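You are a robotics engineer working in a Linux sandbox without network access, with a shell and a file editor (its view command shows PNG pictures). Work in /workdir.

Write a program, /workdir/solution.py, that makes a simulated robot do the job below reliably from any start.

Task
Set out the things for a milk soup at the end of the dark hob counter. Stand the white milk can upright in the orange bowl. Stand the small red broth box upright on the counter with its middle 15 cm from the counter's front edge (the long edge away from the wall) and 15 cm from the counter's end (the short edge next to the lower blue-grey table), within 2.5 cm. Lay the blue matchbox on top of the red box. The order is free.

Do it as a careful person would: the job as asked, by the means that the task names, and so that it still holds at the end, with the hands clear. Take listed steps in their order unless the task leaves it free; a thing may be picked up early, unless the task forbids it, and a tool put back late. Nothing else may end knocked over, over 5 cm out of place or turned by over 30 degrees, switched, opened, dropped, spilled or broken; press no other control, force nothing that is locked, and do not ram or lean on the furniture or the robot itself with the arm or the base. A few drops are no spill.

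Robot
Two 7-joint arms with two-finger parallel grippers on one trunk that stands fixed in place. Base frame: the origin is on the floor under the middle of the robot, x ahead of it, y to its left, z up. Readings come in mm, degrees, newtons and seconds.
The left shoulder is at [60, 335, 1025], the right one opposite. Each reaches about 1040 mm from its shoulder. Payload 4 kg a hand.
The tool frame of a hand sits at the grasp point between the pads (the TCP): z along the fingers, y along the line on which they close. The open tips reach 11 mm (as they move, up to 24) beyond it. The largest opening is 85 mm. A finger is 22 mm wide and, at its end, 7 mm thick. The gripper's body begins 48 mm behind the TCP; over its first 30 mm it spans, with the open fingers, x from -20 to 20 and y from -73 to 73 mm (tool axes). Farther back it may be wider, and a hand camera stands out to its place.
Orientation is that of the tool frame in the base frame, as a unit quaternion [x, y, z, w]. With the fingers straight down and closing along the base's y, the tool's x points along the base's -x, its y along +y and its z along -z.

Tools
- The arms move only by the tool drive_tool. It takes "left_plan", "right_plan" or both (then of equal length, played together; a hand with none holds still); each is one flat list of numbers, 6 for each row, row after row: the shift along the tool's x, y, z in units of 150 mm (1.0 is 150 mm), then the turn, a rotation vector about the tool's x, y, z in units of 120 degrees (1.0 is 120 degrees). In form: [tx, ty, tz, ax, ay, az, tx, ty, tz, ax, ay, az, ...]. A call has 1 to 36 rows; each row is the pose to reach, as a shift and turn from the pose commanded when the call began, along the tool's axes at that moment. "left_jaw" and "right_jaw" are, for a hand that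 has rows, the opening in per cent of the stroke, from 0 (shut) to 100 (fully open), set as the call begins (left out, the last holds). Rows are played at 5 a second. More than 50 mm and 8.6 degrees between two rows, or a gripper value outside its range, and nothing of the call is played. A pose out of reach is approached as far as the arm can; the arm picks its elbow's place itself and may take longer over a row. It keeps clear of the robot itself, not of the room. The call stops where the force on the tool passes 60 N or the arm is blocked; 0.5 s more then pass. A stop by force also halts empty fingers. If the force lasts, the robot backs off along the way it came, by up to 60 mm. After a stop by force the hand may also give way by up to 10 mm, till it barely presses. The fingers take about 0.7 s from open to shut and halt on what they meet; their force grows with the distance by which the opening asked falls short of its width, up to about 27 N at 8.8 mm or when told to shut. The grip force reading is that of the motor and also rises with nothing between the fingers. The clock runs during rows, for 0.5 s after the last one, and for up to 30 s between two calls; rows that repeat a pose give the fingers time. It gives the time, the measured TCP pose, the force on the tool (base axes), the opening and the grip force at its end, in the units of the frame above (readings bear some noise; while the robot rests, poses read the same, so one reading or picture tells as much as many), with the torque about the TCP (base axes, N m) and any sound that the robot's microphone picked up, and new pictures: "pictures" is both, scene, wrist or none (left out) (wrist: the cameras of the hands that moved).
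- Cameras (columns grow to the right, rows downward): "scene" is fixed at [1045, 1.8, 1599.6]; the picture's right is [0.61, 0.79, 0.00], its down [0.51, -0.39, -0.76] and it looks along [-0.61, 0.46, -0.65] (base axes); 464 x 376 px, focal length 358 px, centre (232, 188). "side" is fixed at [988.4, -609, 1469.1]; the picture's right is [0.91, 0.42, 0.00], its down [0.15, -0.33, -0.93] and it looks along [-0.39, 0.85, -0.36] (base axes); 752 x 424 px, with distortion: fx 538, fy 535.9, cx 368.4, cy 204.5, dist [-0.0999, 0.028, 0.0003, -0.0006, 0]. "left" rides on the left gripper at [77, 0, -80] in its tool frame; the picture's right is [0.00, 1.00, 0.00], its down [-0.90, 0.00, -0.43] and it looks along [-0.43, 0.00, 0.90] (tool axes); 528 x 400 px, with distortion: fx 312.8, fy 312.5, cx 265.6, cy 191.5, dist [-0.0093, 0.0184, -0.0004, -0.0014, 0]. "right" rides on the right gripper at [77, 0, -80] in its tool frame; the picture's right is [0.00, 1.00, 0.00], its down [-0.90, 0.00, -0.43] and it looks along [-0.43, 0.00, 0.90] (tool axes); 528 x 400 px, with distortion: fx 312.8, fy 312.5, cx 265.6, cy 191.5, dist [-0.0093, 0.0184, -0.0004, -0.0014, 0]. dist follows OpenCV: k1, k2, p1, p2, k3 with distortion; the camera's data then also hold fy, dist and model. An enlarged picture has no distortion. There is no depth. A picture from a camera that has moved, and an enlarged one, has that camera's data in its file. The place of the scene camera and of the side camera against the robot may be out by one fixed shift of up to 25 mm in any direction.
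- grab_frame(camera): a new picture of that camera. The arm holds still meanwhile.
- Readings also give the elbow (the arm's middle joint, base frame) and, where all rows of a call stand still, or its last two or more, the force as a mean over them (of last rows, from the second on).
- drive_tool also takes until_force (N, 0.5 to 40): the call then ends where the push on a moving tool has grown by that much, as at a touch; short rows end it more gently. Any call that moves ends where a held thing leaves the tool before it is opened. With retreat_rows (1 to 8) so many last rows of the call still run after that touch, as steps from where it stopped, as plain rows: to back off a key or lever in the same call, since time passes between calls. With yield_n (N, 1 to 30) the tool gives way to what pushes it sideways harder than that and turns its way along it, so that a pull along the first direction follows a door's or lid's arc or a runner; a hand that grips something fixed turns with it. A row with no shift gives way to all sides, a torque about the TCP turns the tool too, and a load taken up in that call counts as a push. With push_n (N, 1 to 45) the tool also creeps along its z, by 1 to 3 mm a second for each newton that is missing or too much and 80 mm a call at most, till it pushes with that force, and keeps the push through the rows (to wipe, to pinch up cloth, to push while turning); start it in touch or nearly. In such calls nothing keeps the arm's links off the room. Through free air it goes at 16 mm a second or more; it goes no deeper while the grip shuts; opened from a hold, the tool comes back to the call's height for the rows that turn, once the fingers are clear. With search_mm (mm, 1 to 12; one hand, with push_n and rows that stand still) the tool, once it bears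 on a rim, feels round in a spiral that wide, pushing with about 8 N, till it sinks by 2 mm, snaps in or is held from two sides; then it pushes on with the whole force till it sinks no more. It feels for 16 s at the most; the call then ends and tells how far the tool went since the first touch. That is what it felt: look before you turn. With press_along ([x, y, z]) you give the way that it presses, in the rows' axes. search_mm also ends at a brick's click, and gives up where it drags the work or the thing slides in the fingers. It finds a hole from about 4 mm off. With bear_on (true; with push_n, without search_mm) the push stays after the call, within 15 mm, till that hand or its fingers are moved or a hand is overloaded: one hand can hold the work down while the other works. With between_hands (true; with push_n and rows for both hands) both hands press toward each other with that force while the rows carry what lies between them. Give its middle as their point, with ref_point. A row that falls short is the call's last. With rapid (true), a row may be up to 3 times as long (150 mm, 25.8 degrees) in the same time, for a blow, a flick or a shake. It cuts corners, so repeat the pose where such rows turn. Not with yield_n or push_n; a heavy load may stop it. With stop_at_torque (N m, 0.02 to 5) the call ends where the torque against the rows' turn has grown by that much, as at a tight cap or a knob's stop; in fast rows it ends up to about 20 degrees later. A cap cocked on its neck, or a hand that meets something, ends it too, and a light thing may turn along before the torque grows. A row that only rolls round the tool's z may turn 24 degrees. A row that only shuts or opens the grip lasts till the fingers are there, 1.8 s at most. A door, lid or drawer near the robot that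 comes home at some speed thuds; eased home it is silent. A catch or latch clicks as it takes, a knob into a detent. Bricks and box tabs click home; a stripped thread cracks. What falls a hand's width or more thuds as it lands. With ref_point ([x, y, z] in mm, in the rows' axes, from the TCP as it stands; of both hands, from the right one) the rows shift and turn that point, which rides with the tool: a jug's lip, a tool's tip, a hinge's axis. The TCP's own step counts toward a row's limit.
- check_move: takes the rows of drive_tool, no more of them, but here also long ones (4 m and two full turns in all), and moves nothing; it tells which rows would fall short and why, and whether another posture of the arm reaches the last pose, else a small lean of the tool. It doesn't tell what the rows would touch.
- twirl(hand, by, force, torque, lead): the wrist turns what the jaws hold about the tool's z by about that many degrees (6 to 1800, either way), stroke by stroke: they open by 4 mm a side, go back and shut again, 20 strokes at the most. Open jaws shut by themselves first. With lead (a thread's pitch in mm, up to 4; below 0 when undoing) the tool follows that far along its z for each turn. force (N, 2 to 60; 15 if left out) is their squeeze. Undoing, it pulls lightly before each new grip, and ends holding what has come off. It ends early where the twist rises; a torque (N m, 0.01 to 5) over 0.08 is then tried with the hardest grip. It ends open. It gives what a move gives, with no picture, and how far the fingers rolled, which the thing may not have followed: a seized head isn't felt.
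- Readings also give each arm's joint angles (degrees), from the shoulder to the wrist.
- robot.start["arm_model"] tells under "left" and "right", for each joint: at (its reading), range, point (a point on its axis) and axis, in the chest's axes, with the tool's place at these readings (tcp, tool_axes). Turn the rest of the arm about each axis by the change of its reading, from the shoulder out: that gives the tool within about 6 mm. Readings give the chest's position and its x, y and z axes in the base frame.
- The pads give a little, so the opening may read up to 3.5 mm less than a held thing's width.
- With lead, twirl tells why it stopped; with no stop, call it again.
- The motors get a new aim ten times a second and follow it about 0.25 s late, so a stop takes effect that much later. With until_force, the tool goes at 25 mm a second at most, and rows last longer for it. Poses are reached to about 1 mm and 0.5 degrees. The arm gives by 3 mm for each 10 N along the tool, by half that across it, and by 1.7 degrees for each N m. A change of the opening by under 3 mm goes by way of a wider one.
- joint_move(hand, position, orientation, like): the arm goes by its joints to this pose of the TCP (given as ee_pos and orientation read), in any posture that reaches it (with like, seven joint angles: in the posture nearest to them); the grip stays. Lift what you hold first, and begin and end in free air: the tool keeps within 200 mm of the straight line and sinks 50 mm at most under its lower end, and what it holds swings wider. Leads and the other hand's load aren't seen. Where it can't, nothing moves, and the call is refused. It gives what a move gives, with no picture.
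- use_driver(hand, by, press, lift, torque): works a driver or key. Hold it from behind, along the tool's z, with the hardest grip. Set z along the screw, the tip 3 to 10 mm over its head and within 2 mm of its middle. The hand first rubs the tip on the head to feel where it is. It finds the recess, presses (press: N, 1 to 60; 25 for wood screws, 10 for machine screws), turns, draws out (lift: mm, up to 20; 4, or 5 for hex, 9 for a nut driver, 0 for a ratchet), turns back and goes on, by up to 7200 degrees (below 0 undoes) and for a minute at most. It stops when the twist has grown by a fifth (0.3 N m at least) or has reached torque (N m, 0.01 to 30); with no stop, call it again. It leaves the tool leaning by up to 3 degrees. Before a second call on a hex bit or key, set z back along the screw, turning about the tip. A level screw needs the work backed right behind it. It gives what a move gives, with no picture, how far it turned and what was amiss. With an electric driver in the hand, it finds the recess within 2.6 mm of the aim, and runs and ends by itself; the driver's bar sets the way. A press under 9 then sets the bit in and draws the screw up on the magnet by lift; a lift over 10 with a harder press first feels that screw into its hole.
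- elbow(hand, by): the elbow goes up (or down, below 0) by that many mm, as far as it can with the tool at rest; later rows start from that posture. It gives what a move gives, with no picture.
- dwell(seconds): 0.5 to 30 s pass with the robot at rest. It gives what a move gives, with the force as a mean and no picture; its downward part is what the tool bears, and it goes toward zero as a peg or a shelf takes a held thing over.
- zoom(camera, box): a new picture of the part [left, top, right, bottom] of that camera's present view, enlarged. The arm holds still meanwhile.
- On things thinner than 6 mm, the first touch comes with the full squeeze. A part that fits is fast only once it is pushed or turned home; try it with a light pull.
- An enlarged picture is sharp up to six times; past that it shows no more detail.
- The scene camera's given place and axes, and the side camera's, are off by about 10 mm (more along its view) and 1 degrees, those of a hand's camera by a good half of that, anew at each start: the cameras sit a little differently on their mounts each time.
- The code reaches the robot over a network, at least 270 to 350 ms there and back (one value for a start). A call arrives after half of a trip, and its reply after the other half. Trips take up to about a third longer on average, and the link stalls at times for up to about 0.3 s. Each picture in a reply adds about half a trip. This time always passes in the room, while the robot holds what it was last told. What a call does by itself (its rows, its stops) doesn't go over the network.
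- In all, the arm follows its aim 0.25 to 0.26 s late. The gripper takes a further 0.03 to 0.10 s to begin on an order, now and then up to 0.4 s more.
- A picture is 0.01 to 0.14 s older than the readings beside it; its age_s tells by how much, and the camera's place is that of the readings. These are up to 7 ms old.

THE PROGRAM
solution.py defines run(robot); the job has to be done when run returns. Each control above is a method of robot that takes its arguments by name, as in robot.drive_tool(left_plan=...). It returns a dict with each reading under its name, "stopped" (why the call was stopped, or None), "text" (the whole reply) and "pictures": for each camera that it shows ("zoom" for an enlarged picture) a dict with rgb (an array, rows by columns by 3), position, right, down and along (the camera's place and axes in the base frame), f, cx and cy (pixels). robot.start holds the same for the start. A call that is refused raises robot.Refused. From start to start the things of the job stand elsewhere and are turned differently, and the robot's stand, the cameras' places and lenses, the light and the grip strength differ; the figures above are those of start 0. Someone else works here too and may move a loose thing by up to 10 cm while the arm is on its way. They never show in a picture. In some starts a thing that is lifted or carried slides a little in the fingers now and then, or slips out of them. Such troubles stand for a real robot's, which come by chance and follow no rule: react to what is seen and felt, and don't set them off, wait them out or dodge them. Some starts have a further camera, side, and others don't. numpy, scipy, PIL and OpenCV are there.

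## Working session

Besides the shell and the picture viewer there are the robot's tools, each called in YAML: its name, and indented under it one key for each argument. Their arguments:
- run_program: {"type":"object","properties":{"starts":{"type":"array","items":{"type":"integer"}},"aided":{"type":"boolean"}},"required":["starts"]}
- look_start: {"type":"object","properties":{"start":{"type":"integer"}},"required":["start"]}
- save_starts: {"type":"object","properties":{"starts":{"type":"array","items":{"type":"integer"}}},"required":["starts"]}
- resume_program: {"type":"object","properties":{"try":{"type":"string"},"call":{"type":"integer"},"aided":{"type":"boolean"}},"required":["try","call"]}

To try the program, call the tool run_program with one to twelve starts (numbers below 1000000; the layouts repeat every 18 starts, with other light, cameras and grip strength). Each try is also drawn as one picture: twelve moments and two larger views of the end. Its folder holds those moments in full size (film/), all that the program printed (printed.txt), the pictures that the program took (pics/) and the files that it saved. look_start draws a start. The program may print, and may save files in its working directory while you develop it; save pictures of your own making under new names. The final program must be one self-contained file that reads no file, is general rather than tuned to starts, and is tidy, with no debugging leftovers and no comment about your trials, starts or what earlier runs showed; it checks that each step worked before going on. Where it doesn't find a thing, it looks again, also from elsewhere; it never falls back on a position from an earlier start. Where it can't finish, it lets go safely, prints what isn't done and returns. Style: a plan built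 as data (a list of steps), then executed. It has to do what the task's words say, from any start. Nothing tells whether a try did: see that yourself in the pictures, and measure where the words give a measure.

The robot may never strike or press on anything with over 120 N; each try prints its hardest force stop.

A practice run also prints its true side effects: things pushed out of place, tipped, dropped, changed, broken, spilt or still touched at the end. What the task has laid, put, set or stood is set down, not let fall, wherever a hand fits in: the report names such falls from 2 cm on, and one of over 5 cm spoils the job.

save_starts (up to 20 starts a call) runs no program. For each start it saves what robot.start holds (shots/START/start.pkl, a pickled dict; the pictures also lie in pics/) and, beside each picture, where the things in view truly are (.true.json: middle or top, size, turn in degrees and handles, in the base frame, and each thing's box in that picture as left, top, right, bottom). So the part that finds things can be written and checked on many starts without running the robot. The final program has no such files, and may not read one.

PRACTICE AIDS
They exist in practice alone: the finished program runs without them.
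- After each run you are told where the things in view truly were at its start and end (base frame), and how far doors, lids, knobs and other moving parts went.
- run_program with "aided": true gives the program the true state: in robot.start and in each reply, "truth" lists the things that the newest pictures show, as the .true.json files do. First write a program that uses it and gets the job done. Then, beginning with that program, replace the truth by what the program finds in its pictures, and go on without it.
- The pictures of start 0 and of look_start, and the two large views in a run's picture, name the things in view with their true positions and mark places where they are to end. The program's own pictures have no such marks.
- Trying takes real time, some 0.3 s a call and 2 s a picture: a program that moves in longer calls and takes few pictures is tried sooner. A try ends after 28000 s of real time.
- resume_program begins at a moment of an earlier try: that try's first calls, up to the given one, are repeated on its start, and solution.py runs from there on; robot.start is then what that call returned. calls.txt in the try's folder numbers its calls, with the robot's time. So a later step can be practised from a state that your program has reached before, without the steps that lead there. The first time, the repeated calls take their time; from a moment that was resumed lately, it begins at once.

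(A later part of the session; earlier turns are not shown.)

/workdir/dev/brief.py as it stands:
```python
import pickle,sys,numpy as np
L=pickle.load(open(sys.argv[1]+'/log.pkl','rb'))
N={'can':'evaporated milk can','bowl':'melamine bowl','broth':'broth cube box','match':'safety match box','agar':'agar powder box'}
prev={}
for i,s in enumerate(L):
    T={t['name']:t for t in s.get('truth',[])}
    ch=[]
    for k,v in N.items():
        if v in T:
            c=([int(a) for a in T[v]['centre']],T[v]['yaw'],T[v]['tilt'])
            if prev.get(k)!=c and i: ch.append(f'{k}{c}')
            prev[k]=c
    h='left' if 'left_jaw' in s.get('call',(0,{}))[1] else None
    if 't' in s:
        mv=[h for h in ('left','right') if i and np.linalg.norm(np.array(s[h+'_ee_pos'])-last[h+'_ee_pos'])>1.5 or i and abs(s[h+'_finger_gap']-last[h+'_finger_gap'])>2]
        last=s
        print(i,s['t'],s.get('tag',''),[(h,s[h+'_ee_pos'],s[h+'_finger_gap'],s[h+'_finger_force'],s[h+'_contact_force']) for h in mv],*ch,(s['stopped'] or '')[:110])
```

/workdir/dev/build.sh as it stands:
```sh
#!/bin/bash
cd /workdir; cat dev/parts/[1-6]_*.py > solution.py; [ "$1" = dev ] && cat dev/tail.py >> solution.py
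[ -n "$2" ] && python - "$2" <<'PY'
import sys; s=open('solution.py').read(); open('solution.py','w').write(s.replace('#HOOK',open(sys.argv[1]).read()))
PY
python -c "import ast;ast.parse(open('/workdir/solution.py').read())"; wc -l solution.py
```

run_program:
  starts: [597787,420445,815900,757161,263812,316540,366245,207605,38878]

```text
start 597787: the program ran to its end; ended at 400 s after 132 calls; force stops 0; side effects: none; picture: runs/019_start597787/film.png
truly, at the start (base frame, mm): evaporated milk can middle [895.0, -164.0, 950.0], turned -127.0 degrees; melamine bowl middle [684.0, -87.0, 931.0], turned 69.0 degrees; broth cube box middle [574.0, 52.0, 925.0], turned 180.0 degrees; hob counter end top top [670.0, -20.0, 900.0], turned 180.0 degrees; safety match box middle [489.0, 55.0, 908.0], turned 94.0 degrees
truly, at the end (base frame, mm): evaporated milk can middle [683.0, -88.0, 954.0], turned -92.0 degrees; melamine bowl middle [684.0, -87.0, 931.0], turned 69.0 degrees; broth cube box middle [531.0, -97.0, 925.0], turned -150.0 degrees; hob counter end top top [670.0, -20.0, 900.0], turned 180.0 degrees; safety match box middle [530.0, -98.0, 958.0], turned 31.0 degrees; utensil caddy middle [480.0, -620.0, 790.0], turned 180.0 degrees
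truly, parts that move: far hob right knob turns from 0 (shut) to 160 (open) degrees: 0 at the start, 0 to 0 on the way, 0 at the end
Done: the can stands in the bowl, the broth box on its spot and the matchbox lies on top.

start 420445: the program ran to its end; ended at 676 s after 197 calls; force stops 0; side effects: none; picture: runs/019_start420445/film.png
truly, at the start (base frame, mm): evaporated milk can middle [723.0, -200.0, 950.0], turned 150.0 degrees; melamine bowl middle [855.0, -43.0, 931.0], turned 102.0 degrees; broth cube box middle [744.0, 89.0, 925.0], turned -180.0 degrees; hob counter end top top [620.0, -20.0, 900.0], turned -180.0 degrees; safety match box middle [626.0, 109.0, 908.0], turned -71.0 degrees; utensil caddy middle [430.0, -620.0, 790.0], turned -180.0 degrees
truly, at the end (base frame, mm): evaporated milk can middle [723.0, -200.0, 950.0], turned 150.0 degrees; melamine bowl middle [855.0, -43.0, 931.0], turned 102.0 degrees; broth cube box middle [744.0, 89.0, 925.0], turned -180.0 degrees; hob counter end top top [620.0, -20.0, 900.0], turned -180.0 degrees; safety match box middle [626.0, 109.0, 908.0], turned -71.0 degrees; far hob right knob middle [570.0, 542.0, 917.0], turned to 0.0 degrees (shut 0.0, open 160.0); far hob left knob middle [570.0, 638.0, 917.0], turned to 0.0 degrees (shut 0.0, open 160.0); utensil caddy middle [430.0, -620.0, 790.0], turned -180.0 degrees
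truly, parts that move: far hob right knob turns from 0 (shut) to 160 (open) degrees: 0 at the start, 0 to 0 on the way, 0 at the end; far hob left knob turns from 0 (shut) to 160 (open) degrees: 0 at the start, 0 to 0 on the way, 0 at the end
Setback in find_corner: the counter's corner was not found
Setback in find_corner: the counter's corner was not found
Setback in find_corner: the counter's corner was not found
Setback in find_corner: the counter's corner was not found
Setback in find_corner: the counter's corner was not found
Setback in find_corner: the counter's corner was not found
Setback in find_corner: the counter's corner was not found
Setback in find_corner: the counter's corner was not found
Not done: put can bowl
Not done: put broth spot
Not done: put match broth

start 815900: the program ran to its end; ended at 410 s after 132 calls; force stops 0; side effects: none; picture: runs/019_start815900/film.png
truly, at the start (base frame, mm): evaporated milk can middle [865.0, -31.0, 950.0], turned -102.0 degrees; melamine bowl middle [625.0, -54.0, 931.0], turned -113.0 degrees; broth cube box middle [598.0, 174.0, 925.0], turned -180.0 degrees; hob counter end top top [620.0, 30.0, 900.0], turned -180.0 degrees; safety match box middle [444.0, 146.0, 908.0], turned -143.0 degrees
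truly, at the end (base frame, mm): evaporated milk can middle [624.0, -53.0, 954.0], turned -115.0 degrees; melamine bowl middle [625.0, -54.0, 931.0], turned -113.0 degrees; broth cube box middle [484.0, -52.0, 925.0], turned 135.0 degrees; hob counter end top top [620.0, 30.0, 900.0], turned -180.0 degrees; safety match box middle [482.0, -51.0, 958.0], turned 135.0 degrees; far hob right knob middle [570.0, 592.0, 917.0], turned to 0.0 degrees (shut 0.0, open 160.0); far hob left knob middle [570.0, 688.0, 917.0], turned to 0.0 degrees (shut 0.0, open 160.0); utensil caddy middle [430.0, -570.0, 790.0], turned -180.0 degrees; mesh food cover middle [740.0, -630.0, 868.0], turned -180.0 degrees
truly, parts that move: far hob right knob turns from 0 (shut) to 160 (open) degrees: 0 at the start, 0 to 0 on the way, 0 at the end; far hob left knob turns from 0 (shut) to 160 (open) degrees: 0 at the start, 0 to 0 on the way, 0 at the end
Done: the can stands in the bowl, the broth box on its spot and the matchbox lies on top.

start 757161: the program ran to its end; ended at 406 s after 129 calls; force stops 0; side effects: none; picture: runs/019_start757161/film.png
truly, at the start (base frame, mm): evaporated milk can middle [887.0, 18.0, 950.0], turned -28.0 degrees; melamine bowl middle [725.0, -148.0, 931.0], turned -15.0 degrees; broth cube box middle [572.0, 149.0, 925.0], turned -180.0 degrees; hob counter end top top [670.0, -20.0, 900.0], turned -180.0 degrees; safety match box middle [455.0, 145.0, 908.0], turned 64.0 degrees; far hob right knob middle [620.0, 542.0, 917.0], turned to 0.0 degrees (shut 0.0, open 160.0)
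truly, at the end (base frame, mm): evaporated milk can middle [725.0, -148.0, 954.0], turned -88.0 degrees; melamine bowl middle [725.0, -148.0, 931.0], turned -15.0 degrees; broth cube box middle [533.0, -98.0, 925.0], turned 135.0 degrees; hob counter end top top [670.0, -20.0, 900.0], turned -180.0 degrees; safety match box middle [534.0, -98.0, 958.0], turned -46.0 degrees; far hob right knob middle [620.0, 542.0, 917.0], turned to 0.0 degrees (shut 0.0, open 160.0); far hob left knob middle [620.0, 638.0, 917.0], turned to 0.0 degrees (shut 0.0, open 160.0); utensil caddy middle [480.0, -620.0, 790.0], turned -180.0 degrees
truly, parts that move: far hob right knob turns from 0 (shut) to 160 (open) degrees: 0 at the start, 0 to 0 on the way, 0 at the end; far hob left knob turns from 0 (shut) to 160 (open) degrees: 0 at the start, 0 to 0 on the way, 0 at the end
Done: the can stands in the bowl, the broth box on its spot and the matchbox lies on top.

start 263812: the program ran to its end; ended at 416 s after 133 calls; force stops 0; side effects: none; picture: runs/019_start263812/film.png
truly, at the start (base frame, mm): evaporated milk can middle [860.0, 89.0, 950.0], turned 43.0 degrees; melamine bowl middle [673.0, 23.0, 931.0], turned -44.0 degrees; broth cube box middle [541.0, 214.0, 925.0], turned 180.0 degrees; hob counter end top top [620.0, 30.0, 900.0], turned 180.0 degrees; safety match box middle [430.0, 235.0, 908.0], turned 180.0 degrees
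truly, at the end (base frame, mm): evaporated milk can middle [673.0, 22.0, 954.0], turned 73.0 degrees; melamine bowl middle [673.0, 23.0, 931.0], turned -44.0 degrees; broth cube box middle [481.0, -51.0, 925.0], turned -135.0 degrees; hob counter end top top [620.0, 30.0, 900.0], turned 180.0 degrees; safety match box middle [482.0, -53.0, 958.0], turned 46.0 degrees; far hob right knob middle [570.0, 591.0, 917.0], turned to 0.0 degrees (shut 0.0, open 160.0); far hob left knob middle [570.0, 688.0, 917.0], turned to 0.0 degrees (shut 0.0, open 160.0); utensil caddy middle [430.0, -570.0, 790.0], turned 180.0 degrees; mesh food cover middle [740.0, -630.0, 868.0], turned 180.0 degrees
truly, parts that move: far hob right knob turns from 0 (shut) to 160 (open) degrees: 0 at the start, 0 to 0 on the way, 0 at the end; far hob left knob turns from 0 (shut) to 160 (open) degrees: 0 at the start, 0 to 0 on the way, 0 at the end
Done: the can stands in the bowl, the broth box on its spot and the matchbox lies on top.

start 316540: the program ran to its end; ended at 448 s after 144 calls; force stops 0; side effects: none; picture: runs/019_start316540/film.png
truly, at the start (base frame, mm): evaporated milk can middle [947.0, -110.0, 950.0], turned -100.0 degrees; melamine bowl middle [738.0, -88.0, 931.0], turned -6.0 degrees; broth cube box middle [749.0, 141.0, 925.0], turned 180.0 degrees; hob counter end top top [670.0, 30.0, 900.0], turned 180.0 degrees; safety match box middle [559.0, 159.0, 908.0], turned 142.0 degrees
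truly, at the end (base frame, mm): evaporated milk can middle [739.0, -88.0, 954.0], turned -130.0 degrees; melamine bowl middle [738.0, -88.0, 931.0], turned -6.0 degrees; broth cube box middle [531.0, -50.0, 925.0], turned 165.0 degrees; hob counter end top top [670.0, 30.0, 900.0], turned 180.0 degrees; safety match box middle [530.0, -50.0, 958.0], turned 163.0 degrees; far hob right knob middle [620.0, 591.0, 917.0], turned to 0.0 degrees (shut 0.0, open 160.0); far hob left knob middle [620.0, 688.0, 917.0], turned to 0.0 degrees (shut 0.0, open 160.0); utensil caddy middle [480.0, -570.0, 790.0], turned 180.0 degrees
truly, parts that move: far hob right knob turns from 0 (shut) to 160 (open) degrees: 0 at the start, 0 to 0 on the way, 0 at the end; far hob left knob turns from 0 (shut) to 160 (open) degrees: 0 at the start, 0 to 0 on the way, 0 at the end
Setback in put broth spot: the red broth box has moved
Done: the can stands in the bowl, the broth box on its spot and the matchbox lies on top.

start 366245: the program ran to its end; ended at 415 s after 134 calls; force stops 0; side effects: none; picture: runs/019_start366245/film.png
truly, at the start (base frame, mm): evaporated milk can middle [819.0, -119.0, 950.0], turned -15.0 degrees; melamine bowl middle [608.0, -45.0, 931.0], turned -81.0 degrees; broth cube box middle [560.0, 72.0, 925.0], turned -180.0 degrees; hob counter end top top [620.0, -70.0, 900.0], turned -180.0 degrees; safety match box middle [392.0, 45.0, 908.0], turned -17.0 degrees
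truly, at the end (base frame, mm): evaporated milk can middle [606.0, -43.0, 954.0], turned 0.0 degrees; melamine bowl middle [607.0, -44.0, 931.0], turned -81.0 degrees; broth cube box middle [482.0, -148.0, 925.0], turned -105.0 degrees; hob counter end top top [620.0, -70.0, 900.0], turned -180.0 degrees; safety match box middle [481.0, -146.0, 958.0], turned 75.0 degrees; far hob left knob middle [570.0, 588.0, 917.0], turned to 0.0 degrees (shut 0.0, open 160.0); far hob right knob middle [570.0, 492.0, 917.0], turned to 0.0 degrees (shut 0.0, open 160.0); utensil caddy middle [430.0, -670.0, 790.0], turned -180.0 degrees
truly, parts that move: far hob right knob turns from 0 (shut) to 160 (open) degrees: 0 at the start, 0 to 0 on the way, 0 at the end; far hob left knob turns from 0 (shut) to 160 (open) degrees: 0 at the start, 0 to 0 on the way, 0 at the end
Done: the can stands in the bowl, the broth box on its spot and the matchbox lies on top.

start 207605: the program ran to its end; ended at 394 s after 128 calls; force stops 0; side effects: none; picture: runs/019_start207605/film.png
truly, at the start (base frame, mm): evaporated milk can middle [861.0, -127.0, 950.0], turned -3.0 degrees; melamine bowl middle [652.0, -178.0, 931.0], turned -66.0 degrees; broth cube box middle [548.0, 28.0, 925.0], turned 180.0 degrees; hob counter end top top [620.0, -70.0, 900.0], turned 180.0 degrees; safety match box middle [397.0, 8.0, 908.0], turned 159.0 degrees; far hob right knob middle [570.0, 491.0, 917.0], turned to 0.0 degrees (shut 0.0, open 160.0)
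truly, at the end (base frame, mm): evaporated milk can middle [652.0, -179.0, 954.0], turned -20.0 degrees; melamine bowl middle [652.0, -178.0, 931.0], turned -66.0 degrees; broth cube box middle [486.0, -147.0, 925.0], turned -150.0 degrees; hob counter end top top [620.0, -70.0, 900.0], turned 180.0 degrees; safety match box middle [485.0, -148.0, 958.0], turned -150.0 degrees; far hob left knob middle [570.0, 588.0, 917.0], turned to 0.0 degrees (shut 0.0, open 160.0); far hob right knob middle [570.0, 491.0, 917.0], turned to 0.0 degrees (shut 0.0, open 160.0); utensil caddy middle [430.0, -670.0, 790.0], turned 180.0 degrees
truly, parts that move: far hob right knob turns from 0 (shut) to 160 (open) degrees: 0 at the start, 0 to 0 on the way, 0 at the end; far hob left knob turns from 0 (shut) to 160 (open) degrees: 0 at the start, 0 to 0 on the way, 0 at the end
Done: the can stands in the bowl, the broth box on its spot and the matchbox lies on top.

start 38878: the program ran to its end; ended at 403 s after 132 calls; force stops 0; side effects: none; picture: runs/019_start38878/film.png
truly, at the start (base frame, mm): evaporated milk can middle [774.0, -112.0, 950.0], turned -38.0 degrees; melamine bowl middle [623.0, 0.0, 931.0], turned 180.0 degrees; broth cube box middle [554.0, 129.0, 925.0], turned 180.0 degrees; hob counter end top top [620.0, 30.0, 900.0], turned 180.0 degrees; safety match box middle [469.0, 152.0, 908.0], turned 143.0 degrees
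truly, at the end (base frame, mm): evaporated milk can middle [623.0, -1.0, 954.0], turned -53.0 degrees; melamine bowl middle [623.0, 0.0, 931.0], turned 180.0 degrees; broth cube box middle [483.0, -50.0, 925.0], turned -150.0 degrees; hob counter end top top [620.0, 30.0, 900.0], turned 180.0 degrees; safety match box middle [482.0, -50.0, 958.0], turned -150.0 degrees; utensil caddy middle [430.0, -570.0, 790.0], turned 180.0 degrees; mesh food cover middle [740.0, -630.0, 868.0], turned 180.0 degrees
truly, parts that move: far hob right knob turns from 0 (shut) to 160 (open) degrees: 0 at the start, 0 to 0 on the way, 0 at the end; far hob left knob turns from 0 (shut) to 160 (open) degrees: 0 at the start, 0 to 0 on the way, 0 at the end
Done: the can stands in the bowl, the broth box on its spot and the matchbox lies on top.
```

run_program:
  starts: [268760,380832,694124,319683,779953,691752,171725,626559,334116]

```text
start 268760: the program ran to its end; ended at 384 s after 127 calls; force stops 0; side effects: none; picture: runs/020_start268760/film.png
truly, at the start (base frame, mm): evaporated milk can middle [913.0, -34.0, 950.0], turned -41.0 degrees; melamine bowl middle [713.0, -65.0, 931.0], turned -2.0 degrees; broth cube box middle [616.0, 123.0, 925.0], turned 180.0 degrees; hob counter end top top [670.0, 30.0, 900.0], turned 180.0 degrees; safety match box middle [518.0, 103.0, 908.0], turned 120.0 degrees
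truly, at the end (base frame, mm): evaporated milk can middle [713.0, -63.0, 954.0], turned -11.0 degrees; melamine bowl middle [713.0, -65.0, 931.0], turned -2.0 degrees; broth cube box middle [533.0, -49.0, 925.0], turned -120.0 degrees; hob counter end top top [670.0, 30.0, 900.0], turned 180.0 degrees; safety match box middle [534.0, -48.0, 958.0], turned 60.0 degrees; far hob right knob middle [620.0, 591.0, 917.0], turned to 0.0 degrees (shut 0.0, open 160.0); far hob left knob middle [620.0, 688.0, 917.0], turned to 0.0 degrees (shut 0.0, open 160.0); utensil caddy middle [480.0, -570.0, 790.0], turned 180.0 degrees
truly, parts that move: far hob right knob turns from 0 (shut) to 160 (open) degrees: 0 at the start, 0 to 0 on the way, 0 at the end; far hob left knob turns from 0 (shut) to 160 (open) degrees: 0 at the start, 0 to 0 on the way, 0 at the end
Done: the can stands in the bowl, the broth box on its spot and the matchbox lies on top.

start 380832: the program ran to its end; ended at 433 s after 138 calls; force stops 0; side effects: none; picture: runs/020_start380832/film.png
truly, at the start (base frame, mm): evaporated milk can middle [911.0, -61.0, 950.0], turned 8.0 degrees; melamine bowl middle [757.0, -63.0, 931.0], turned 11.0 degrees; broth cube box middle [637.0, 128.0, 925.0], turned 180.0 degrees; hob counter end top top [670.0, -20.0, 900.0], turned 180.0 degrees; safety match box middle [520.0, 113.0, 908.0], turned -78.0 degrees; far hob right knob middle [620.0, 541.0, 917.0], turned to 0.0 degrees (shut 0.0, open 160.0)
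truly, at the end (base frame, mm): evaporated milk can middle [758.0, -62.0, 954.0], turned 23.0 degrees; melamine bowl middle [757.0, -63.0, 931.0], turned 11.0 degrees; broth cube box middle [531.0, -99.0, 925.0], turned -120.0 degrees; hob counter end top top [670.0, -20.0, 900.0], turned 180.0 degrees; safety match box middle [531.0, -100.0, 958.0], turned -121.0 degrees; far hob right knob middle [620.0, 541.0, 917.0], turned to 0.0 degrees (shut 0.0, open 160.0); far hob left knob middle [620.0, 638.0, 917.0], turned to 0.0 degrees (shut 0.0, open 160.0); utensil caddy middle [480.0, -620.0, 790.0], turned 180.0 degrees
truly, parts that move: far hob right knob turns from 0 (shut) to 160 (open) degrees: 0 at the start, 0 to 0 on the way, 0 at the end; far hob left knob turns from 0 (shut) to 160 (open) degrees: 0 at the start, 0 to 0 on the way, 0 at the end
Setback in put broth spot: the red broth box has moved
Done: the can stands in the bowl, the broth box on its spot and the matchbox lies on top.

start 694124: the program ran to its end; ended at 516 s after 172 calls; force stops 0; side effects: evap was dropped, not set down; evaporated milk can was let fall 5 cm into its place; picture: runs/020_start694124/film.png
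truly, at the start (base frame, mm): evaporated milk can middle [784.0, -198.0, 950.0], turned -153.0 degrees; melamine bowl middle [681.0, -50.0, 931.0], turned 180.0 degrees; broth cube box middle [677.0, 74.0, 925.0], turned 180.0 degrees; hob counter end top top [670.0, -20.0, 900.0], turned 180.0 degrees; safety match box middle [458.0, 93.0, 908.0], turned -170.0 degrees; agar powder box middle [811.0, 100.0, 950.0], turned 180.0 degrees
truly, at the end (base frame, mm): evaporated milk can middle [648.0, -33.0, 954.0], turned -123.0 degrees; melamine bowl middle [648.0, -34.0, 931.0], turned 176.0 degrees; broth cube box middle [533.0, -96.0, 925.0], turned 150.0 degrees; hob counter end top top [670.0, -20.0, 900.0], turned 180.0 degrees; safety match box middle [534.0, -95.0, 958.0], turned 149.0 degrees; far hob right knob middle [620.0, 541.0, 917.0], turned to 0.0 degrees (shut 0.0, open 160.0); far hob left knob middle [620.0, 638.0, 917.0], turned to 0.0 degrees (shut 0.0, open 160.0); utensil caddy middle [480.0, -620.0, 790.0], turned 180.0 degrees
truly, parts that move: far hob right knob turns from 0 (shut) to 160 (open) degrees: 0 at the start, 0 to 0 on the way, 0 at the end; far hob left knob turns from 0 (shut) to 160 (open) degrees: 0 at the start, 0 to 0 on the way, 0 at the end
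Setback in put can bowl: the right hand was stopped: stopped in row 19 (right hand): the held thing left the tool; the commanded pose is now the measured one
Setback in put can bowl: the white milk can slid in the fingers
Setback in put broth spot: the red broth box has moved
Done: the can stands in the bowl, the broth box on its spot and the matchbox lies on top.

start 319683: the program ran to its end; ended at 406 s after 133 calls; force stops 0; side effects: none; picture: runs/020_start319683/film.png
truly, at the start (base frame, mm): evaporated milk can middle [928.0, -210.0, 950.0], turned -100.0 degrees; melamine bowl middle [705.0, -219.0, 931.0], turned 43.0 degrees; broth cube box middle [684.0, 31.0, 925.0], turned 180.0 degrees; hob counter end top top [620.0, -70.0, 900.0], turned 180.0 degrees; safety match box middle [516.0, 60.0, 908.0], turned 126.0 degrees
truly, at the end (base frame, mm): evaporated milk can middle [705.0, -219.0, 954.0], turned -145.0 degrees; melamine bowl middle [705.0, -219.0, 931.0], turned 43.0 degrees; broth cube box middle [484.0, -147.0, 925.0], turned -105.0 degrees; hob counter end top top [620.0, -70.0, 900.0], turned 180.0 degrees; safety match box middle [483.0, -146.0, 958.0], turned 76.0 degrees; far hob left knob middle [570.0, 588.0, 917.0], turned to 0.0 degrees (shut 0.0, open 160.0); far hob right knob middle [570.0, 491.0, 917.0], turned to 0.0 degrees (shut 0.0, open 160.0); utensil caddy middle [430.0, -670.0, 790.0], turned 180.0 degrees
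truly, parts that move: far hob right knob turns from 0 (shut) to 160 (open) degrees: 0 at the start, 0 to 0 on the way, 0 at the end; far hob left knob turns from 0 (shut) to 160 (open) degrees: 0 at the start, 0 to 0 on the way, 0 at the end
Done: the can stands in the bowl, the broth box on its spot and the matchbox lies on top.

start 779953: the program ran to its end; ended at 1063 s after 302 calls; force stops 0; side effects: none; picture: runs/020_start779953/film.png
truly, at the start (base frame, mm): evaporated milk can middle [802.0, -195.0, 950.0], turned -95.0 degrees; melamine bowl middle [623.0, -90.0, 931.0], turned 87.0 degrees; broth cube box middle [589.0, 61.0, 925.0], turned -180.0 degrees; hob counter end top top [620.0, -20.0, 900.0], turned -180.0 degrees; safety match box middle [498.0, 47.0, 908.0], turned 72.0 degrees
truly, at the end (base frame, mm): evaporated milk can middle [624.0, -89.0, 954.0], turned -65.0 degrees; melamine bowl middle [623.0, -90.0, 931.0], turned 87.0 degrees; broth cube box middle [393.0, -100.0, 925.0], turned -75.0 degrees; hob counter end top top [620.0, -20.0, 900.0], turned -180.0 degrees; safety match box middle [394.0, -101.0, 958.0], turned 104.0 degrees; far hob right knob middle [570.0, 542.0, 917.0], turned to 0.0 degrees (shut 0.0, open 160.0); far hob left knob middle [570.0, 638.0, 917.0], turned to 0.0 degrees (shut 0.0, open 160.0); utensil caddy middle [430.0, -620.0, 790.0], turned -180.0 degrees
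truly, parts that move: far hob right knob turns from 0 (shut) to 160 (open) degrees: 0 at the start, 0 to 0 on the way, 0 at the end; far hob left knob turns from 0 (shut) to 160 (open) degrees: 0 at the start, 0 to 0 on the way, 0 at the end
Setback in find_corner: the counter's corner was not found
Setback in find_corner: the counter's corner was not found
Setback in find_corner: the counter's corner was not found
Setback in find_corner: the counter's corner was not found
Setback in find_corner: the counter's corner was not found
Setback in find_corner: the counter's corner was not found
Done: the can stands in the bowl, the broth box on its spot and the matchbox lies on top.

start 691752: the program ran to its end; ended at 428 s after 142 calls; force stops 0; side effects: none; picture: runs/020_start691752/film.png
truly, at the start (base frame, mm): evaporated milk can middle [851.0, 63.0, 950.0], turned 57.0 degrees; melamine bowl middle [694.0, -94.0, 931.0], turned -8.0 degrees; broth cube box middle [591.0, 153.0, 925.0], turned 180.0 degrees; hob counter end top top [620.0, 30.0, 900.0], turned 180.0 degrees; safety match box middle [403.0, 146.0, 908.0], turned 137.0 degrees; agar powder box middle [744.0, 150.0, 950.0], turned 180.0 degrees
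truly, at the end (base frame, mm): evaporated milk can middle [694.0, -95.0, 954.0], turned 22.0 degrees; melamine bowl middle [694.0, -94.0, 931.0], turned -8.0 degrees; broth cube box middle [484.0, -51.0, 925.0], turned 135.0 degrees; hob counter end top top [620.0, 30.0, 900.0], turned 180.0 degrees; safety match box middle [481.0, -51.0, 958.0], turned -45.0 degrees; far hob right knob middle [570.0, 591.0, 917.0], turned to 0.0 degrees (shut 0.0, open 160.0); far hob left knob middle [570.0, 688.0, 917.0], turned to 0.0 degrees (shut 0.0, open 160.0); utensil caddy middle [430.0, -570.0, 790.0], turned 180.0 degrees; mesh food cover middle [740.0, -630.0, 868.0], turned 180.0 degrees
truly, parts that move: far hob right knob turns from 0 (shut) to 160 (open) degrees: 0 at the start, 0 to 0 on the way, 0 at the end; far hob left knob turns from 0 (shut) to 160 (open) degrees: 0 at the start, 0 to 0 on the way, 0 at the end
Setback in put can bowl: the white milk can has moved
Done: the can stands in the bowl, the broth box on its spot and the matchbox lies on top.

start 171725: the program ran to its end; ended at 476 s after 155 calls; force stops 0; side effects: none; picture: runs/020_start171725/film.png
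truly, at the start (base frame, mm): evaporated milk can middle [916.0, -47.0, 950.0], turned 112.0 degrees; melamine bowl middle [547.0, 46.0, 931.0], turned 102.0 degrees; broth cube box middle [678.0, 165.0, 925.0], turned 180.0 degrees; hob counter end top top [670.0, -20.0, 900.0], turned 180.0 degrees; safety match box middle [480.0, 165.0, 908.0], turned 180.0 degrees
truly, at the end (base frame, mm): evaporated milk can middle [552.0, 45.0, 954.0], turned 139.0 degrees; melamine bowl middle [551.0, 46.0, 931.0], turned 102.0 degrees; broth cube box middle [532.0, -100.0, 925.0], turned 135.0 degrees; hob counter end top top [670.0, -20.0, 900.0], turned 180.0 degrees; safety match box middle [531.0, -100.0, 958.0], turned 134.0 degrees; far hob right knob middle [620.0, 541.0, 917.0], turned to 0.0 degrees (shut 0.0, open 160.0); far hob left knob middle [620.0, 638.0, 917.0], turned to 0.0 degrees (shut 0.0, open 160.0); utensil caddy middle [480.0, -620.0, 790.0], turned 180.0 degrees
truly, parts that move: far hob right knob turns from 0 (shut) to 160 (open) degrees: 0 at the start, 0 to 0 on the way, 0 at the end; far hob left knob turns from 0 (shut) to 160 (open) degrees: 0 at the start, 0 to 0 on the way, 0 at the end
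Setback in put can bowl: the white milk can met something 28 mm too high
Done: the can stands in the bowl, the broth box on its spot and the matchbox lies on top.

start 626559: the program ran to its end; ended at 426 s after 137 calls; force stops 0; side effects: none; picture: runs/020_start626559/film.png
truly, at the start (base frame, mm): evaporated milk can middle [848.0, -253.0, 950.0], turned 119.0 degrees; melamine bowl middle [624.0, -77.0, 931.0], turned -106.0 degrees; broth cube box middle [687.0, 62.0, 925.0], turned -180.0 degrees; hob counter end top top [620.0, -70.0, 900.0], turned -180.0 degrees; safety match box middle [513.0, 57.0, 908.0], turned 28.0 degrees
truly, at the end (base frame, mm): evaporated milk can middle [626.0, -76.0, 954.0], turned 134.0 degrees; melamine bowl middle [625.0, -76.0, 931.0], turned -107.0 degrees; broth cube box middle [484.0, -148.0, 925.0], turned 150.0 degrees; hob counter end top top [620.0, -70.0, 900.0], turned -180.0 degrees; safety match box middle [484.0, -149.0, 958.0], turned -31.0 degrees; far hob left knob middle [570.0, 588.0, 917.0], turned to 0.0 degrees (shut 0.0, open 160.0); far hob right knob middle [570.0, 492.0, 917.0], turned to 0.0 degrees (shut 0.0, open 160.0); utensil caddy middle [430.0, -670.0, 790.0], turned -180.0 degrees
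truly, parts that move: far hob right knob turns from 0 (shut) to 160 (open) degrees: 0 at the start, 0 to 0 on the way, 0 at the end; far hob left knob turns from 0 (shut) to 160 (open) degrees: 0 at the start, 0 to 0 on the way, 0 at the end
Done: the can stands in the bowl, the broth box on its spot and the matchbox lies on top.

start 334116: the program ran to its end; ended at 430 s after 141 calls; force stops 0; side effects: none; picture: runs/020_start334116/film.png
truly, at the start (base frame, mm): evaporated milk can middle [864.0, 567.0, 950.0], turned -55.0 degrees; melamine bowl middle [710.0, 434.0, 931.0], turned -79.0 degrees; broth cube box middle [539.0, 569.0, 925.0], turned -135.0 degrees; hob counter end top top [523.0, 424.0, 900.0], turned -135.0 degrees; safety match box middle [462.0, 525.0, 908.0], turned -85.0 degrees; agar powder box middle [645.0, 716.0, 950.0], turned -135.0 degrees
truly, at the end (base frame, mm): evaporated milk can middle [709.0, 434.0, 954.0], turned -40.0 degrees; melamine bowl middle [710.0, 434.0, 931.0], turned -79.0 degrees; broth cube box middle [480.0, 269.0, 925.0], turned 165.0 degrees; hob counter end top top [523.0, 424.0, 900.0], turned -135.0 degrees; safety match box middle [481.0, 267.0, 958.0], turned 166.0 degrees; agar powder box middle [645.0, 716.0, 950.0], turned -135.0 degrees; wok turner middle [681.0, 747.0, 1492.0], turned -45.0 degrees
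truly, parts that move: far hob right knob turns from 0 (shut) to 160 (open) degrees: 0 at the start, 0 to 0 on the way, 0 at the end
Done: the can stands in the bowl, the broth box on its spot and the matchbox lies on top.
```

```bash
cd /workdir; dev/build.sh dev; cat dev/test_corner2.py
```

```text
1454 solution.py
import sys; sys.path.insert(0,'/workdir/dev')
from show import *
np.set_printoptions(precision=1,suppress=True,linewidth=200)
for d in sorted(glob.glob('runs/'+sys.argv[1]+'_*')):
    L=load(d[5:])
    top=[t for t in L[0]['truth'] if 'end top' in t['name']][0]
    C=shift(top['top'])@turn('z',top['yaw']+180)@shift((-290,-230,0))
    I=[i for i,r in enumerate(L) if i and r.get('pictures') and 'find_corner' in r['stack']]
    K=[i for i,r in enumerate(L) if i and r.get('pictures') and 'calibrate' in r['stack'] and r['call'][1].get('camera') in HANDS]
    j,_=state(L,I[0]); k=j.kitchen
    def V(idx):
        out=[]
        for i in idx:
            _,v=state(L,i); v.mounts=j.arms.mounts; out.append(v)
        return out
    def E(idx):
        c,s=best_corner(V(idx),k.level,k.things); e=np.linalg.inv(C)@c
        return '%6.1f %6.1f (%.2f %.2f)'%(*(place(e@shift((150,150,0)))[:2]-150),*s)
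    print(d[5:].ljust(12),'calib',E(K),'| last3',E(I[-3:]),'| all',E(K+I),flush=True)
```

run_program:
  starts: [420445,779953,694124,171725]
  aided: true

```text
start 420445: the program ran to its end; ended at 670 s after 197 calls; force stops 0; side effects: none; picture: runs/021_start420445/film.png
truly, at the start (base frame, mm): evaporated milk can middle [723.0, -200.0, 950.0], turned 150.0 degrees; melamine bowl middle [855.0, -43.0, 931.0], turned 102.0 degrees; broth cube box middle [744.0, 89.0, 925.0], turned -180.0 degrees; hob counter end top top [620.0, -20.0, 900.0], turned -180.0 degrees; safety match box middle [626.0, 109.0, 908.0], turned -71.0 degrees; utensil caddy middle [430.0, -620.0, 790.0], turned -180.0 degrees
truly, at the end (base frame, mm): evaporated milk can middle [723.0, -200.0, 950.0], turned 150.0 degrees; melamine bowl middle [855.0, -43.0, 931.0], turned 102.0 degrees; broth cube box middle [744.0, 89.0, 925.0], turned -180.0 degrees; hob counter end top top [620.0, -20.0, 900.0], turned -180.0 degrees; safety match box middle [626.0, 109.0, 908.0], turned -71.0 degrees; far hob right knob middle [570.0, 542.0, 917.0], turned to 0.0 degrees (shut 0.0, open 160.0); far hob left knob middle [570.0, 638.0, 917.0], turned to 0.0 degrees (shut 0.0, open 160.0); utensil caddy middle [430.0, -620.0, 790.0], turned -180.0 degrees
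truly, parts that move: far hob right knob turns from 0 (shut) to 160 (open) degrees: 0 at the start, 0 to 0 on the way, 0 at the end; far hob left knob turns from 0 (shut) to 160 (open) degrees: 0 at the start, 0 to 0 on the way, 0 at the end
Setback in find_corner: the counter's corner was not found
Setback in find_corner: the counter's corner was not found
Setback in find_corner: the counter's corner was not found
Setback in find_corner: the counter's corner was not found
Setback in find_corner: the counter's corner was not found
Setback in find_corner: the counter's corner was not found
Setback in find_corner: the counter's corner was not found
Setback in find_corner: the counter's corner was not found
Not done: put can bowl
Not done: put broth spot
Not done: put match broth

start 779953: the program ran to its end; ended at 496 s after 159 calls; force stops 0; side effects: none; picture: runs/021_start779953/film.png
truly, at the start (base frame, mm): evaporated milk can middle [802.0, -195.0, 950.0], turned -95.0 degrees; melamine bowl middle [623.0, -90.0, 931.0], turned 87.0 degrees; broth cube box middle [589.0, 61.0, 925.0], turned -180.0 degrees; hob counter end top top [620.0, -20.0, 900.0], turned -180.0 degrees; safety match box middle [498.0, 47.0, 908.0], turned 72.0 degrees
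truly, at the end (base frame, mm): evaporated milk can middle [624.0, -89.0, 954.0], turned -65.0 degrees; melamine bowl middle [623.0, -90.0, 931.0], turned 87.0 degrees; broth cube box middle [483.0, -99.0, 925.0], turned -120.0 degrees; hob counter end top top [620.0, -20.0, 900.0], turned -180.0 degrees; safety match box middle [483.0, -99.0, 958.0], turned 60.0 degrees; far hob right knob middle [570.0, 542.0, 917.0], turned to 0.0 degrees (shut 0.0, open 160.0); far hob left knob middle [570.0, 638.0, 917.0], turned to 0.0 degrees (shut 0.0, open 160.0); utensil caddy middle [430.0, -620.0, 790.0], turned -180.0 degrees
truly, parts that move: far hob right knob turns from 0 (shut) to 160 (open) degrees: 0 at the start, 0 to 0 on the way, 0 at the end; far hob left knob turns from 0 (shut) to 160 (open) degrees: 0 at the start, 0 to 0 on the way, 0 at the end
Done: the can stands in the bowl, the broth box on its spot and the matchbox lies on top.

start 694124: the program ran to its end; ended at 535 s after 183 calls; force stops 0; side effects: bowl was pushed out of place; picture: runs/021_start694124/film.png
truly, at the start (base frame, mm): evaporated milk can middle [784.0, -198.0, 950.0], turned -153.0 degrees; melamine bowl middle [681.0, -50.0, 931.0], turned 180.0 degrees; broth cube box middle [677.0, 74.0, 925.0], turned 180.0 degrees; hob counter end top top [670.0, -20.0, 900.0], turned 180.0 degrees; safety match box middle [458.0, 93.0, 908.0], turned -170.0 degrees; agar powder box middle [811.0, 100.0, 950.0], turned 180.0 degrees
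truly, at the end (base frame, mm): evaporated milk can middle [887.0, -182.0, 954.0], turned -163.0 degrees; melamine bowl middle [888.0, -183.0, 931.0], turned 116.0 degrees; broth cube box middle [535.0, -96.0, 925.0], turned -180.0 degrees; hob counter end top top [670.0, -20.0, 900.0], turned 180.0 degrees; safety match box middle [536.0, -95.0, 958.0], turned -180.0 degrees; far hob right knob middle [620.0, 541.0, 917.0], turned to 0.0 degrees (shut 0.0, open 160.0); far hob left knob middle [620.0, 638.0, 917.0], turned to 0.0 degrees (shut 0.0, open 160.0); utensil caddy middle [480.0, -620.0, 790.0], turned 180.0 degrees
truly, parts that move: far hob right knob turns from 0 (shut) to 160 (open) degrees: 0 at the start, 0 to 0 on the way, 0 at the end; far hob left knob turns from 0 (shut) to 160 (open) degrees: 0 at the start, 0 to 0 on the way, 0 at the end
Setback in put can bowl: the fingers did not get hold of the white milk can
Setback in put can bowl: the white milk can met something 43 mm too high
While putting it back: the right hand fell short by 22 mm and 2 degrees
Setback in put can bowl: the right hand fell short by 19 mm and 2 degrees
Done: the can stands in the bowl, the broth box on its spot and the matchbox lies on top.

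start 171725: the program ran to its end; ended at 395 s after 131 calls; force stops 0; side effects: none; picture: runs/021_start171725/film.png
truly, at the start (base frame, mm): evaporated milk can middle [916.0, -47.0, 950.0], turned 112.0 degrees; melamine bowl middle [547.0, 46.0, 931.0], turned 102.0 degrees; broth cube box middle [678.0, 165.0, 925.0], turned 180.0 degrees; hob counter end top top [670.0, -20.0, 900.0], turned 180.0 degrees; safety match box middle [480.0, 165.0, 908.0], turned 180.0 degrees
truly, at the end (base frame, mm): evaporated milk can middle [548.0, 46.0, 954.0], turned 132.0 degrees; melamine bowl middle [547.0, 46.0, 931.0], turned 102.0 degrees; broth cube box middle [531.0, -98.0, 925.0], turned 135.0 degrees; hob counter end top top [670.0, -20.0, 900.0], turned 180.0 degrees; safety match box middle [532.0, -98.0, 958.0], turned 135.0 degrees; far hob right knob middle [620.0, 541.0, 917.0], turned to 0.0 degrees (shut 0.0, open 160.0); far hob left knob middle [620.0, 638.0, 917.0], turned to 0.0 degrees (shut 0.0, open 160.0); utensil caddy middle [480.0, -620.0, 790.0], turned 180.0 degrees
truly, parts that move: far hob right knob turns from 0 (shut) to 160 (open) degrees: 0 at the start, 0 to 0 on the way, 0 at the end; far hob left knob turns from 0 (shut) to 160 (open) degrees: 0 at the start, 0 to 0 on the way, 0 at the end
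Done: the can stands in the bowl, the broth box on its spot and the matchbox lies on top.
```

```bash
cd /workdir; cat runs/021_start694124/out.txt | cut -c1-200 | sed -n '8,60p'; python dev/brief.py runs/021_start694124 | sed -n '33,80p' | cut -c1-230
```

```text
   corner [ 380.2 -251.3  898.6] support 0.89 0.76
   corner [ 383.5 -247.5  898.6] support 0.87 0.55
   corner [ 383.5 -247.5  898.6] support 0.89 0.61
#47 t154 find_corner (3, 'corner err [ 3.5  2.5 -1.4] 0.0') cpu7.7
#51 t174 feel_counter ('899.8', {'left': array([ 4.2, -0.9, -4.8, -0.1, -0.3,  0.6]), 'right': array([-5.9, -2.2,  6.9,  0.1,  0.1, -0. ])}, [('bowl', 'err [ 0.1 -0.2 -0.2] up1.0/0'), ('broth', 'err [
#53 t182 locate ('bowl', 'left', 'err [ 0.3  0.8 -0.2] up1.0/0') cpu0.9
#55 t187 locate ('can', 'left', 'err [-2.1  1.5 -0.2] up1.0/0') cpu1.2
#55 t187 best_move can right w74 tilt 30>30 off [-1.5  0.  18.6] strain 0.0 0.0 crowd 0.0 0.0 cpu0.1
#61 t206 sag 26 cpu0.0
!!#63 Setback in put can bowl: the fingers did not get hold of the white milk can
#65 t220 recover  cpu0.0
#67 t226 locate ('bowl', 'left', 'err [ 0.1  0.8 -0.2] up1.0/0') cpu0.8
#71 t235 locate ('can', 'left', 'err [ 0.1  0.3 -0.2] up1.0/0') cpu2.3
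#71 t235 best_move can right w74 tilt 45>45 off [-2.1  0.  22.1] strain 0.1 0.1 crowd 0.0 0.0 cpu0.1
#77 t255 sag -4 cpu0.0
#80 t260 sag 2 cpu0.0
#86 t275 locate ('bowl', 'right', 'err [ 0.2 -0.7 -0.2] up1.0/0') cpu2.2
#86 t275 best_move can right w74 tilt 26>45 off [-2.1  0.  22.1] strain 0.2 0.1 crowd 0.0 0.0 cpu0.0
#90 t284 lower 43.3 cpu0.0
#91 t284 sag 14 cpu0.0
!!#91 Setback in put can bowl: the white milk can met something 43 mm too high
!!#92 While putting it back: the right hand fell short by 22 mm and 2 degrees
!!#94 Setback in put can bowl: the right hand fell short by 19 mm and 2 degrees
#96 t306 recover  cpu0.0
#105 t327 locate ('bowl', 'right', 'err [-0.8  0.5 -0.2] up1.0/0') cpu1.6
#109 t336 locate ('can', 'right', 'err [ 2.1  0.  -4.2] up1.0/0') cpu2.5
#109 t336 best_move can right w74 tilt 60>60 off [-2.5  0.7 29.5] strain 0.1 0.1 crowd 0.0 0.0 cpu0.1
#114 t347 sag -3 cpu0.0
#117 t353 sag -7 cpu0.0
#122 t366 lower -4.1 cpu0.0
#126 t376 locate ('bowl', 'right', 'err [-0.8  0.7 -0.2] up1.0/0') cpu0.6
#128 t379 locate ('can', 'right', 'err [ 0.7 -0.3 -0.2] up1.0/0') cpu1.3
#130 t384 locate ('broth', 'right', 'err [ 0.6  0.4 -0.2] up1.0/0') cpu0.9
#130 t384 best_move broth right w30 tilt 30>30 off [-3.   0.   5.2] strain 0.1 0.1 crowd 0.0 0.0 cpu0.5
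#134 t396 sag 1 cpu0.0
#137 t402 sag 4 cpu0.0
#139 t408 lower 21.5 cpu0.0
#140 t408 sag 38 cpu0.0
#145 t424 locate ('broth', 'left', 'err [ 0.8  0.  -0.2] up1.0/0') cpu1.2
#147 t428 locate ('broth', 'left', 'err [ 0.5  0.2 -0.2] up1.0/0') cpu1.0
#150 t440 locate ('match', 'right', 'err [-0.3  0.2 -0.2] up1.0/0') cpu1.4
#150 t440 best_move match right w36 tilt -0>-0 off [ 0. -0. 24.] strain 0.1 0.0 crowd 0.0 1.8 cpu0.4
#155 t454 sag -3 cpu0.0
#158 t460 sag 0 cpu0.0
#163 t472 lower 0.9 cpu0.0
#168 t488 locate ('broth', 'left', 'err [-1.   1.8 -0.2] up1.0/0') cpu1.2
#170 t491 locate ('match', 'left', 'err [ 0.8  0.  -0.2] up1.0/0') cpu1.1
#172 t497 locate ('bowl', 'left', 'err [-0.   2.  -0.2] up1.0/0') cpu0.6
#175 t509 locate ('can', 'right', 'err [ 1.  -0.5 -0.2] up1.0/0') cpu1.3
#178 t521 locate ('broth', 'left', 'err [ 0.2  0.8 -0.2] up1.0/0') cpu1.1
#180 t524 locate ('broth', 'left', 'err [ 0.5  0.8 -0.2] up1.0/0') cpu0.9
#182 t528 locate ('match', 'left', 'err [ 0.8  0.5 -0.2] up1.0/0') cpu1.0
!!#183 Done: the can stands in the bowl, the broth box on its spot and the matchbox lies on top.
57 194.9  [('left', [410.4, 581.8, 1160.2], 85.3, 0.1, [-0.3, 0.6, 0.5])] 
58 199.8  [('right', [755.4, -196.9, 1044.4], 85.4, 0.1, [0.4, 0.0, -0.7])] can([878, -190, 950], -153.0, 0) 
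60 205.7  [('right', [780.6, -196.0, 969.7], 85.4, 0.0, [0.5, -0.4, 0.6])] 
62 209.5  [('right', [780.7, -196.0, 970.2], 0.2, 18.8, [1.6, -0.6, 0.1])] 
63 212.4  [('right', [780.5, -195.9, 970.2], 84.9, 0.0, [0.1, 0.0, 0.0])] 
64 215.7  [('right', [780.2, -197.0, 1050.7], 84.9, 0.0, [-0.2, 0.1, -0.3])] 
65 220.5  [('right', [409.6, -578.5, 1161.6], 84.9, 0.0, [-0.3, -0.1, -0.4])] 
66 225.8  [('left', [580.3, 14.6, 1078.0], 85.3, 0.1, [-0.1, 0.3, 0.5])] 
68 230.0  [('left', [667.3, -108.5, 1078.5], 85.3, 0.1, [-0.1, 0.5, 0.3])] 
70 235.2  [('left', [716.7, -152.2, 1049.5], 85.3, 0.1, [0.9, 0.0, -0.4])] 
73 243.7  [('left', [414.4, 583.4, 1155.7], 85.3, 0.0, [-0.4, -0.6, -0.1])] 
74 249.0  [('right', [842.8, -190.3, 1043.6], 84.9, 0.0, [-0.6, -0.4, 0.9])] 
76 254.7  [('right', [875.8, -189.9, 971.9], 84.9, 0.1, [0.9, 0.2, 0.2])] 
78 257.5  [('right', [875.6, -189.5, 971.8], 73.3, 22.9, [-0.1, 0.1, 0.6])] can([878, -189, 950], -153.0, 0) 
79 260.0  [('right', [875.1, -189.3, 993.0], 73.3, 22.7, [-0.5, -0.6, -3.1])] can([877, -189, 967], -153.0, 1) 
81 266.0  [('right', [679.9, -48.6, 1035.8], 73.3, 22.6, [-0.5, 0.0, -4.3])] can([692, -49, 976], -165.0, 1) bowl([599, 4, 931], 168.0, 0) 
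83 270.5  [('right', [558.5, -106.5, 1118.7], 72.0, 20.6, [-0.3, -0.1, -4.1])] can([562, -106, 1056], -139.0, 10) bowl([576, 12, 931], 152.0, 0) 
85 275.1  [('right', [491.0, -47.0, 1139.4], 72.0, 19.9, [0.5, -0.2, -4.9])] can([487, -50, 1076], -129.0, 16) 
87 280.5  [('right', [574.2, 10.5, 1033.3], 72.0, 20.2, [0.3, 1.0, -3.7])] can([581, 22, 971], -104.0, 2) 
90 283.8  [('right', [575.4, 9.7, 1019.2], 71.5, 19.6, [-0.9, -0.7, -4.1])] can([580, 19, 957], -104.0, 5) bowl([578, 14, 931], 152.0, 0) stopped in row 7 (right hand): the force on the tool changed by as much as was asked; the co
92 291.4  [('right', [877.5, -185.4, 1015.2], 72.1, 20.4, [-3.7, 3.0, 12.1])] can([892, -185, 954], -164.0, 1) bowl([890, -184, 931], 115.0, 0) 
93 294.5  [('right', [877.3, -185.2, 1015.2], 85.1, 0.1, [-0.4, 0.2, -0.5])] can([892, -185, 954], -164.0, 0) 
94 297.4  [('right', [841.4, -190.7, 1066.4], 85.1, 0.0, [0.2, 0.0, 0.4])] 
95 302.5  [('right', [413.7, -578.9, 1160.8], 85.1, 0.0, [-0.3, 0.2, 0.0])] 
96 305.9  [('right', [412.9, -581.8, 1160.1], 85.1, 0.1, [1.0, -0.1, 0.0])] 
97 310.9  [('right', [475.2, -54.4, 1080.9], 85.1, 0.0, [0.1, 0.3, -0.2])] 
99 316.4  [('right', [412.4, -582.1, 1160.2], 85.1, 0.0, [0.3, -0.9, 0.3])] 
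102 322.5  [('right', [774.4, -222.5, 1080.3], 85.1, 0.1, [0.9, 0.5, 0.2])] 
104 326.8  [('right', [745.8, -159.1, 1056.6], 85.1, 0.0, [0.3, 0.2, 0.1])] 
106 331.0  [('right', [759.8, -211.7, 1100.2], 85.1, 0.1, [-0.4, -0.2, -0.1])] 
108 336.1  [('right', [731.5, -158.3, 1047.1], 85.1, 0.1, [0.3, -0.9, 0.0])] 
111 341.6  [('right', [849.3, -172.9, 1041.3], 85.1, 0.0, [0.8, 0.0, 1.8])] 
113 347.2  [('right', [891.8, -184.0, 979.1], 85.1, 0.0, [0.9, -0.4, -0.2])] 
115 350.2  [('right', [891.6, -184.1, 979.1], 73.7, 23.0, [-0.8, -0.2, -0.5])] can([892, -184, 954], -163.0, 0) bowl([891, -184, 931], 115.0, 0) 
116 352.7  [('right', [892.0, -184.6, 1000.9], 73.7, 23.0, [0.6, 0.3, -4.4])] can([892, -185, 976], -163.0, 0) 
118 356.3  [('right', [886.7, -182.7, 1043.7], 73.7, 22.7, [0.1, -0.1, -4.4])] can([887, -183, 1018], -164.0, 0) 
121 362.0  [('right', [886.9, -183.2, 992.4], 73.7, 23.1, [0.0, 0.0, -4.3])] can([887, -183, 967], -163.0, 0) 
122 366.2  [('right', [887.2, -181.9, 979.2], 73.7, 22.7, [-0.5, -0.2, -2.2])] can([887, -182, 954], -163.0, 0) bowl([888, -183, 931], 116.0, 0) stopped in row 16 (right hand): the force on the tool changed by as much as was asked
123 369.2  [('right', [887.4, -182.0, 978.4], 85.2, 0.1, [-0.5, 0.9, -1.3])] 
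124 372.0  [('right', [844.5, -171.2, 1038.9], 85.2, 0.1, [-0.1, 1.0, -0.4])] 
125 375.7  [('right', [770.2, -206.4, 1081.0], 85.2, 0.0, [-0.6, -0.1, -0.8])] 
127 379.1  [('right', [771.0, -205.7, 1102.9], 85.2, 0.0, [-0.6, 0.1, -0.6])] 
129 384.5  [('right', [577.8, 7.2, 1074.2], 85.2, 0.0, [-0.1, 0.1, 0.2])] 
131 390.4  [('right', [650.2, 73.9, 1010.7], 48.6, 0.0, [0.1, -0.4, -0.2])] 
133 396.2  [('right', [673.8, 74.9, 928.5], 48.6, 0.0, [-0.3, -0.3, 0.2])] 
135 399.0  [('right', [673.8, 74.9, 928.7], 29.6, 22.2, [0.1, 1.3, -0.7])] broth([677, 75, 925], 180.0, 0) 
136 401.5  [('right', [673.4, 74.0, 951.2], 29.6, 22.7, [0.6, 0.3, -0.9])] broth([677, 74, 948], 180.0, 0) 
138 406.6  [('right', [530.9, -96.0, 951.6], 29.6, 22.4, [1.1, 1.1, 2.4])] broth([535, -96, 925], 180.0, 0) 
```

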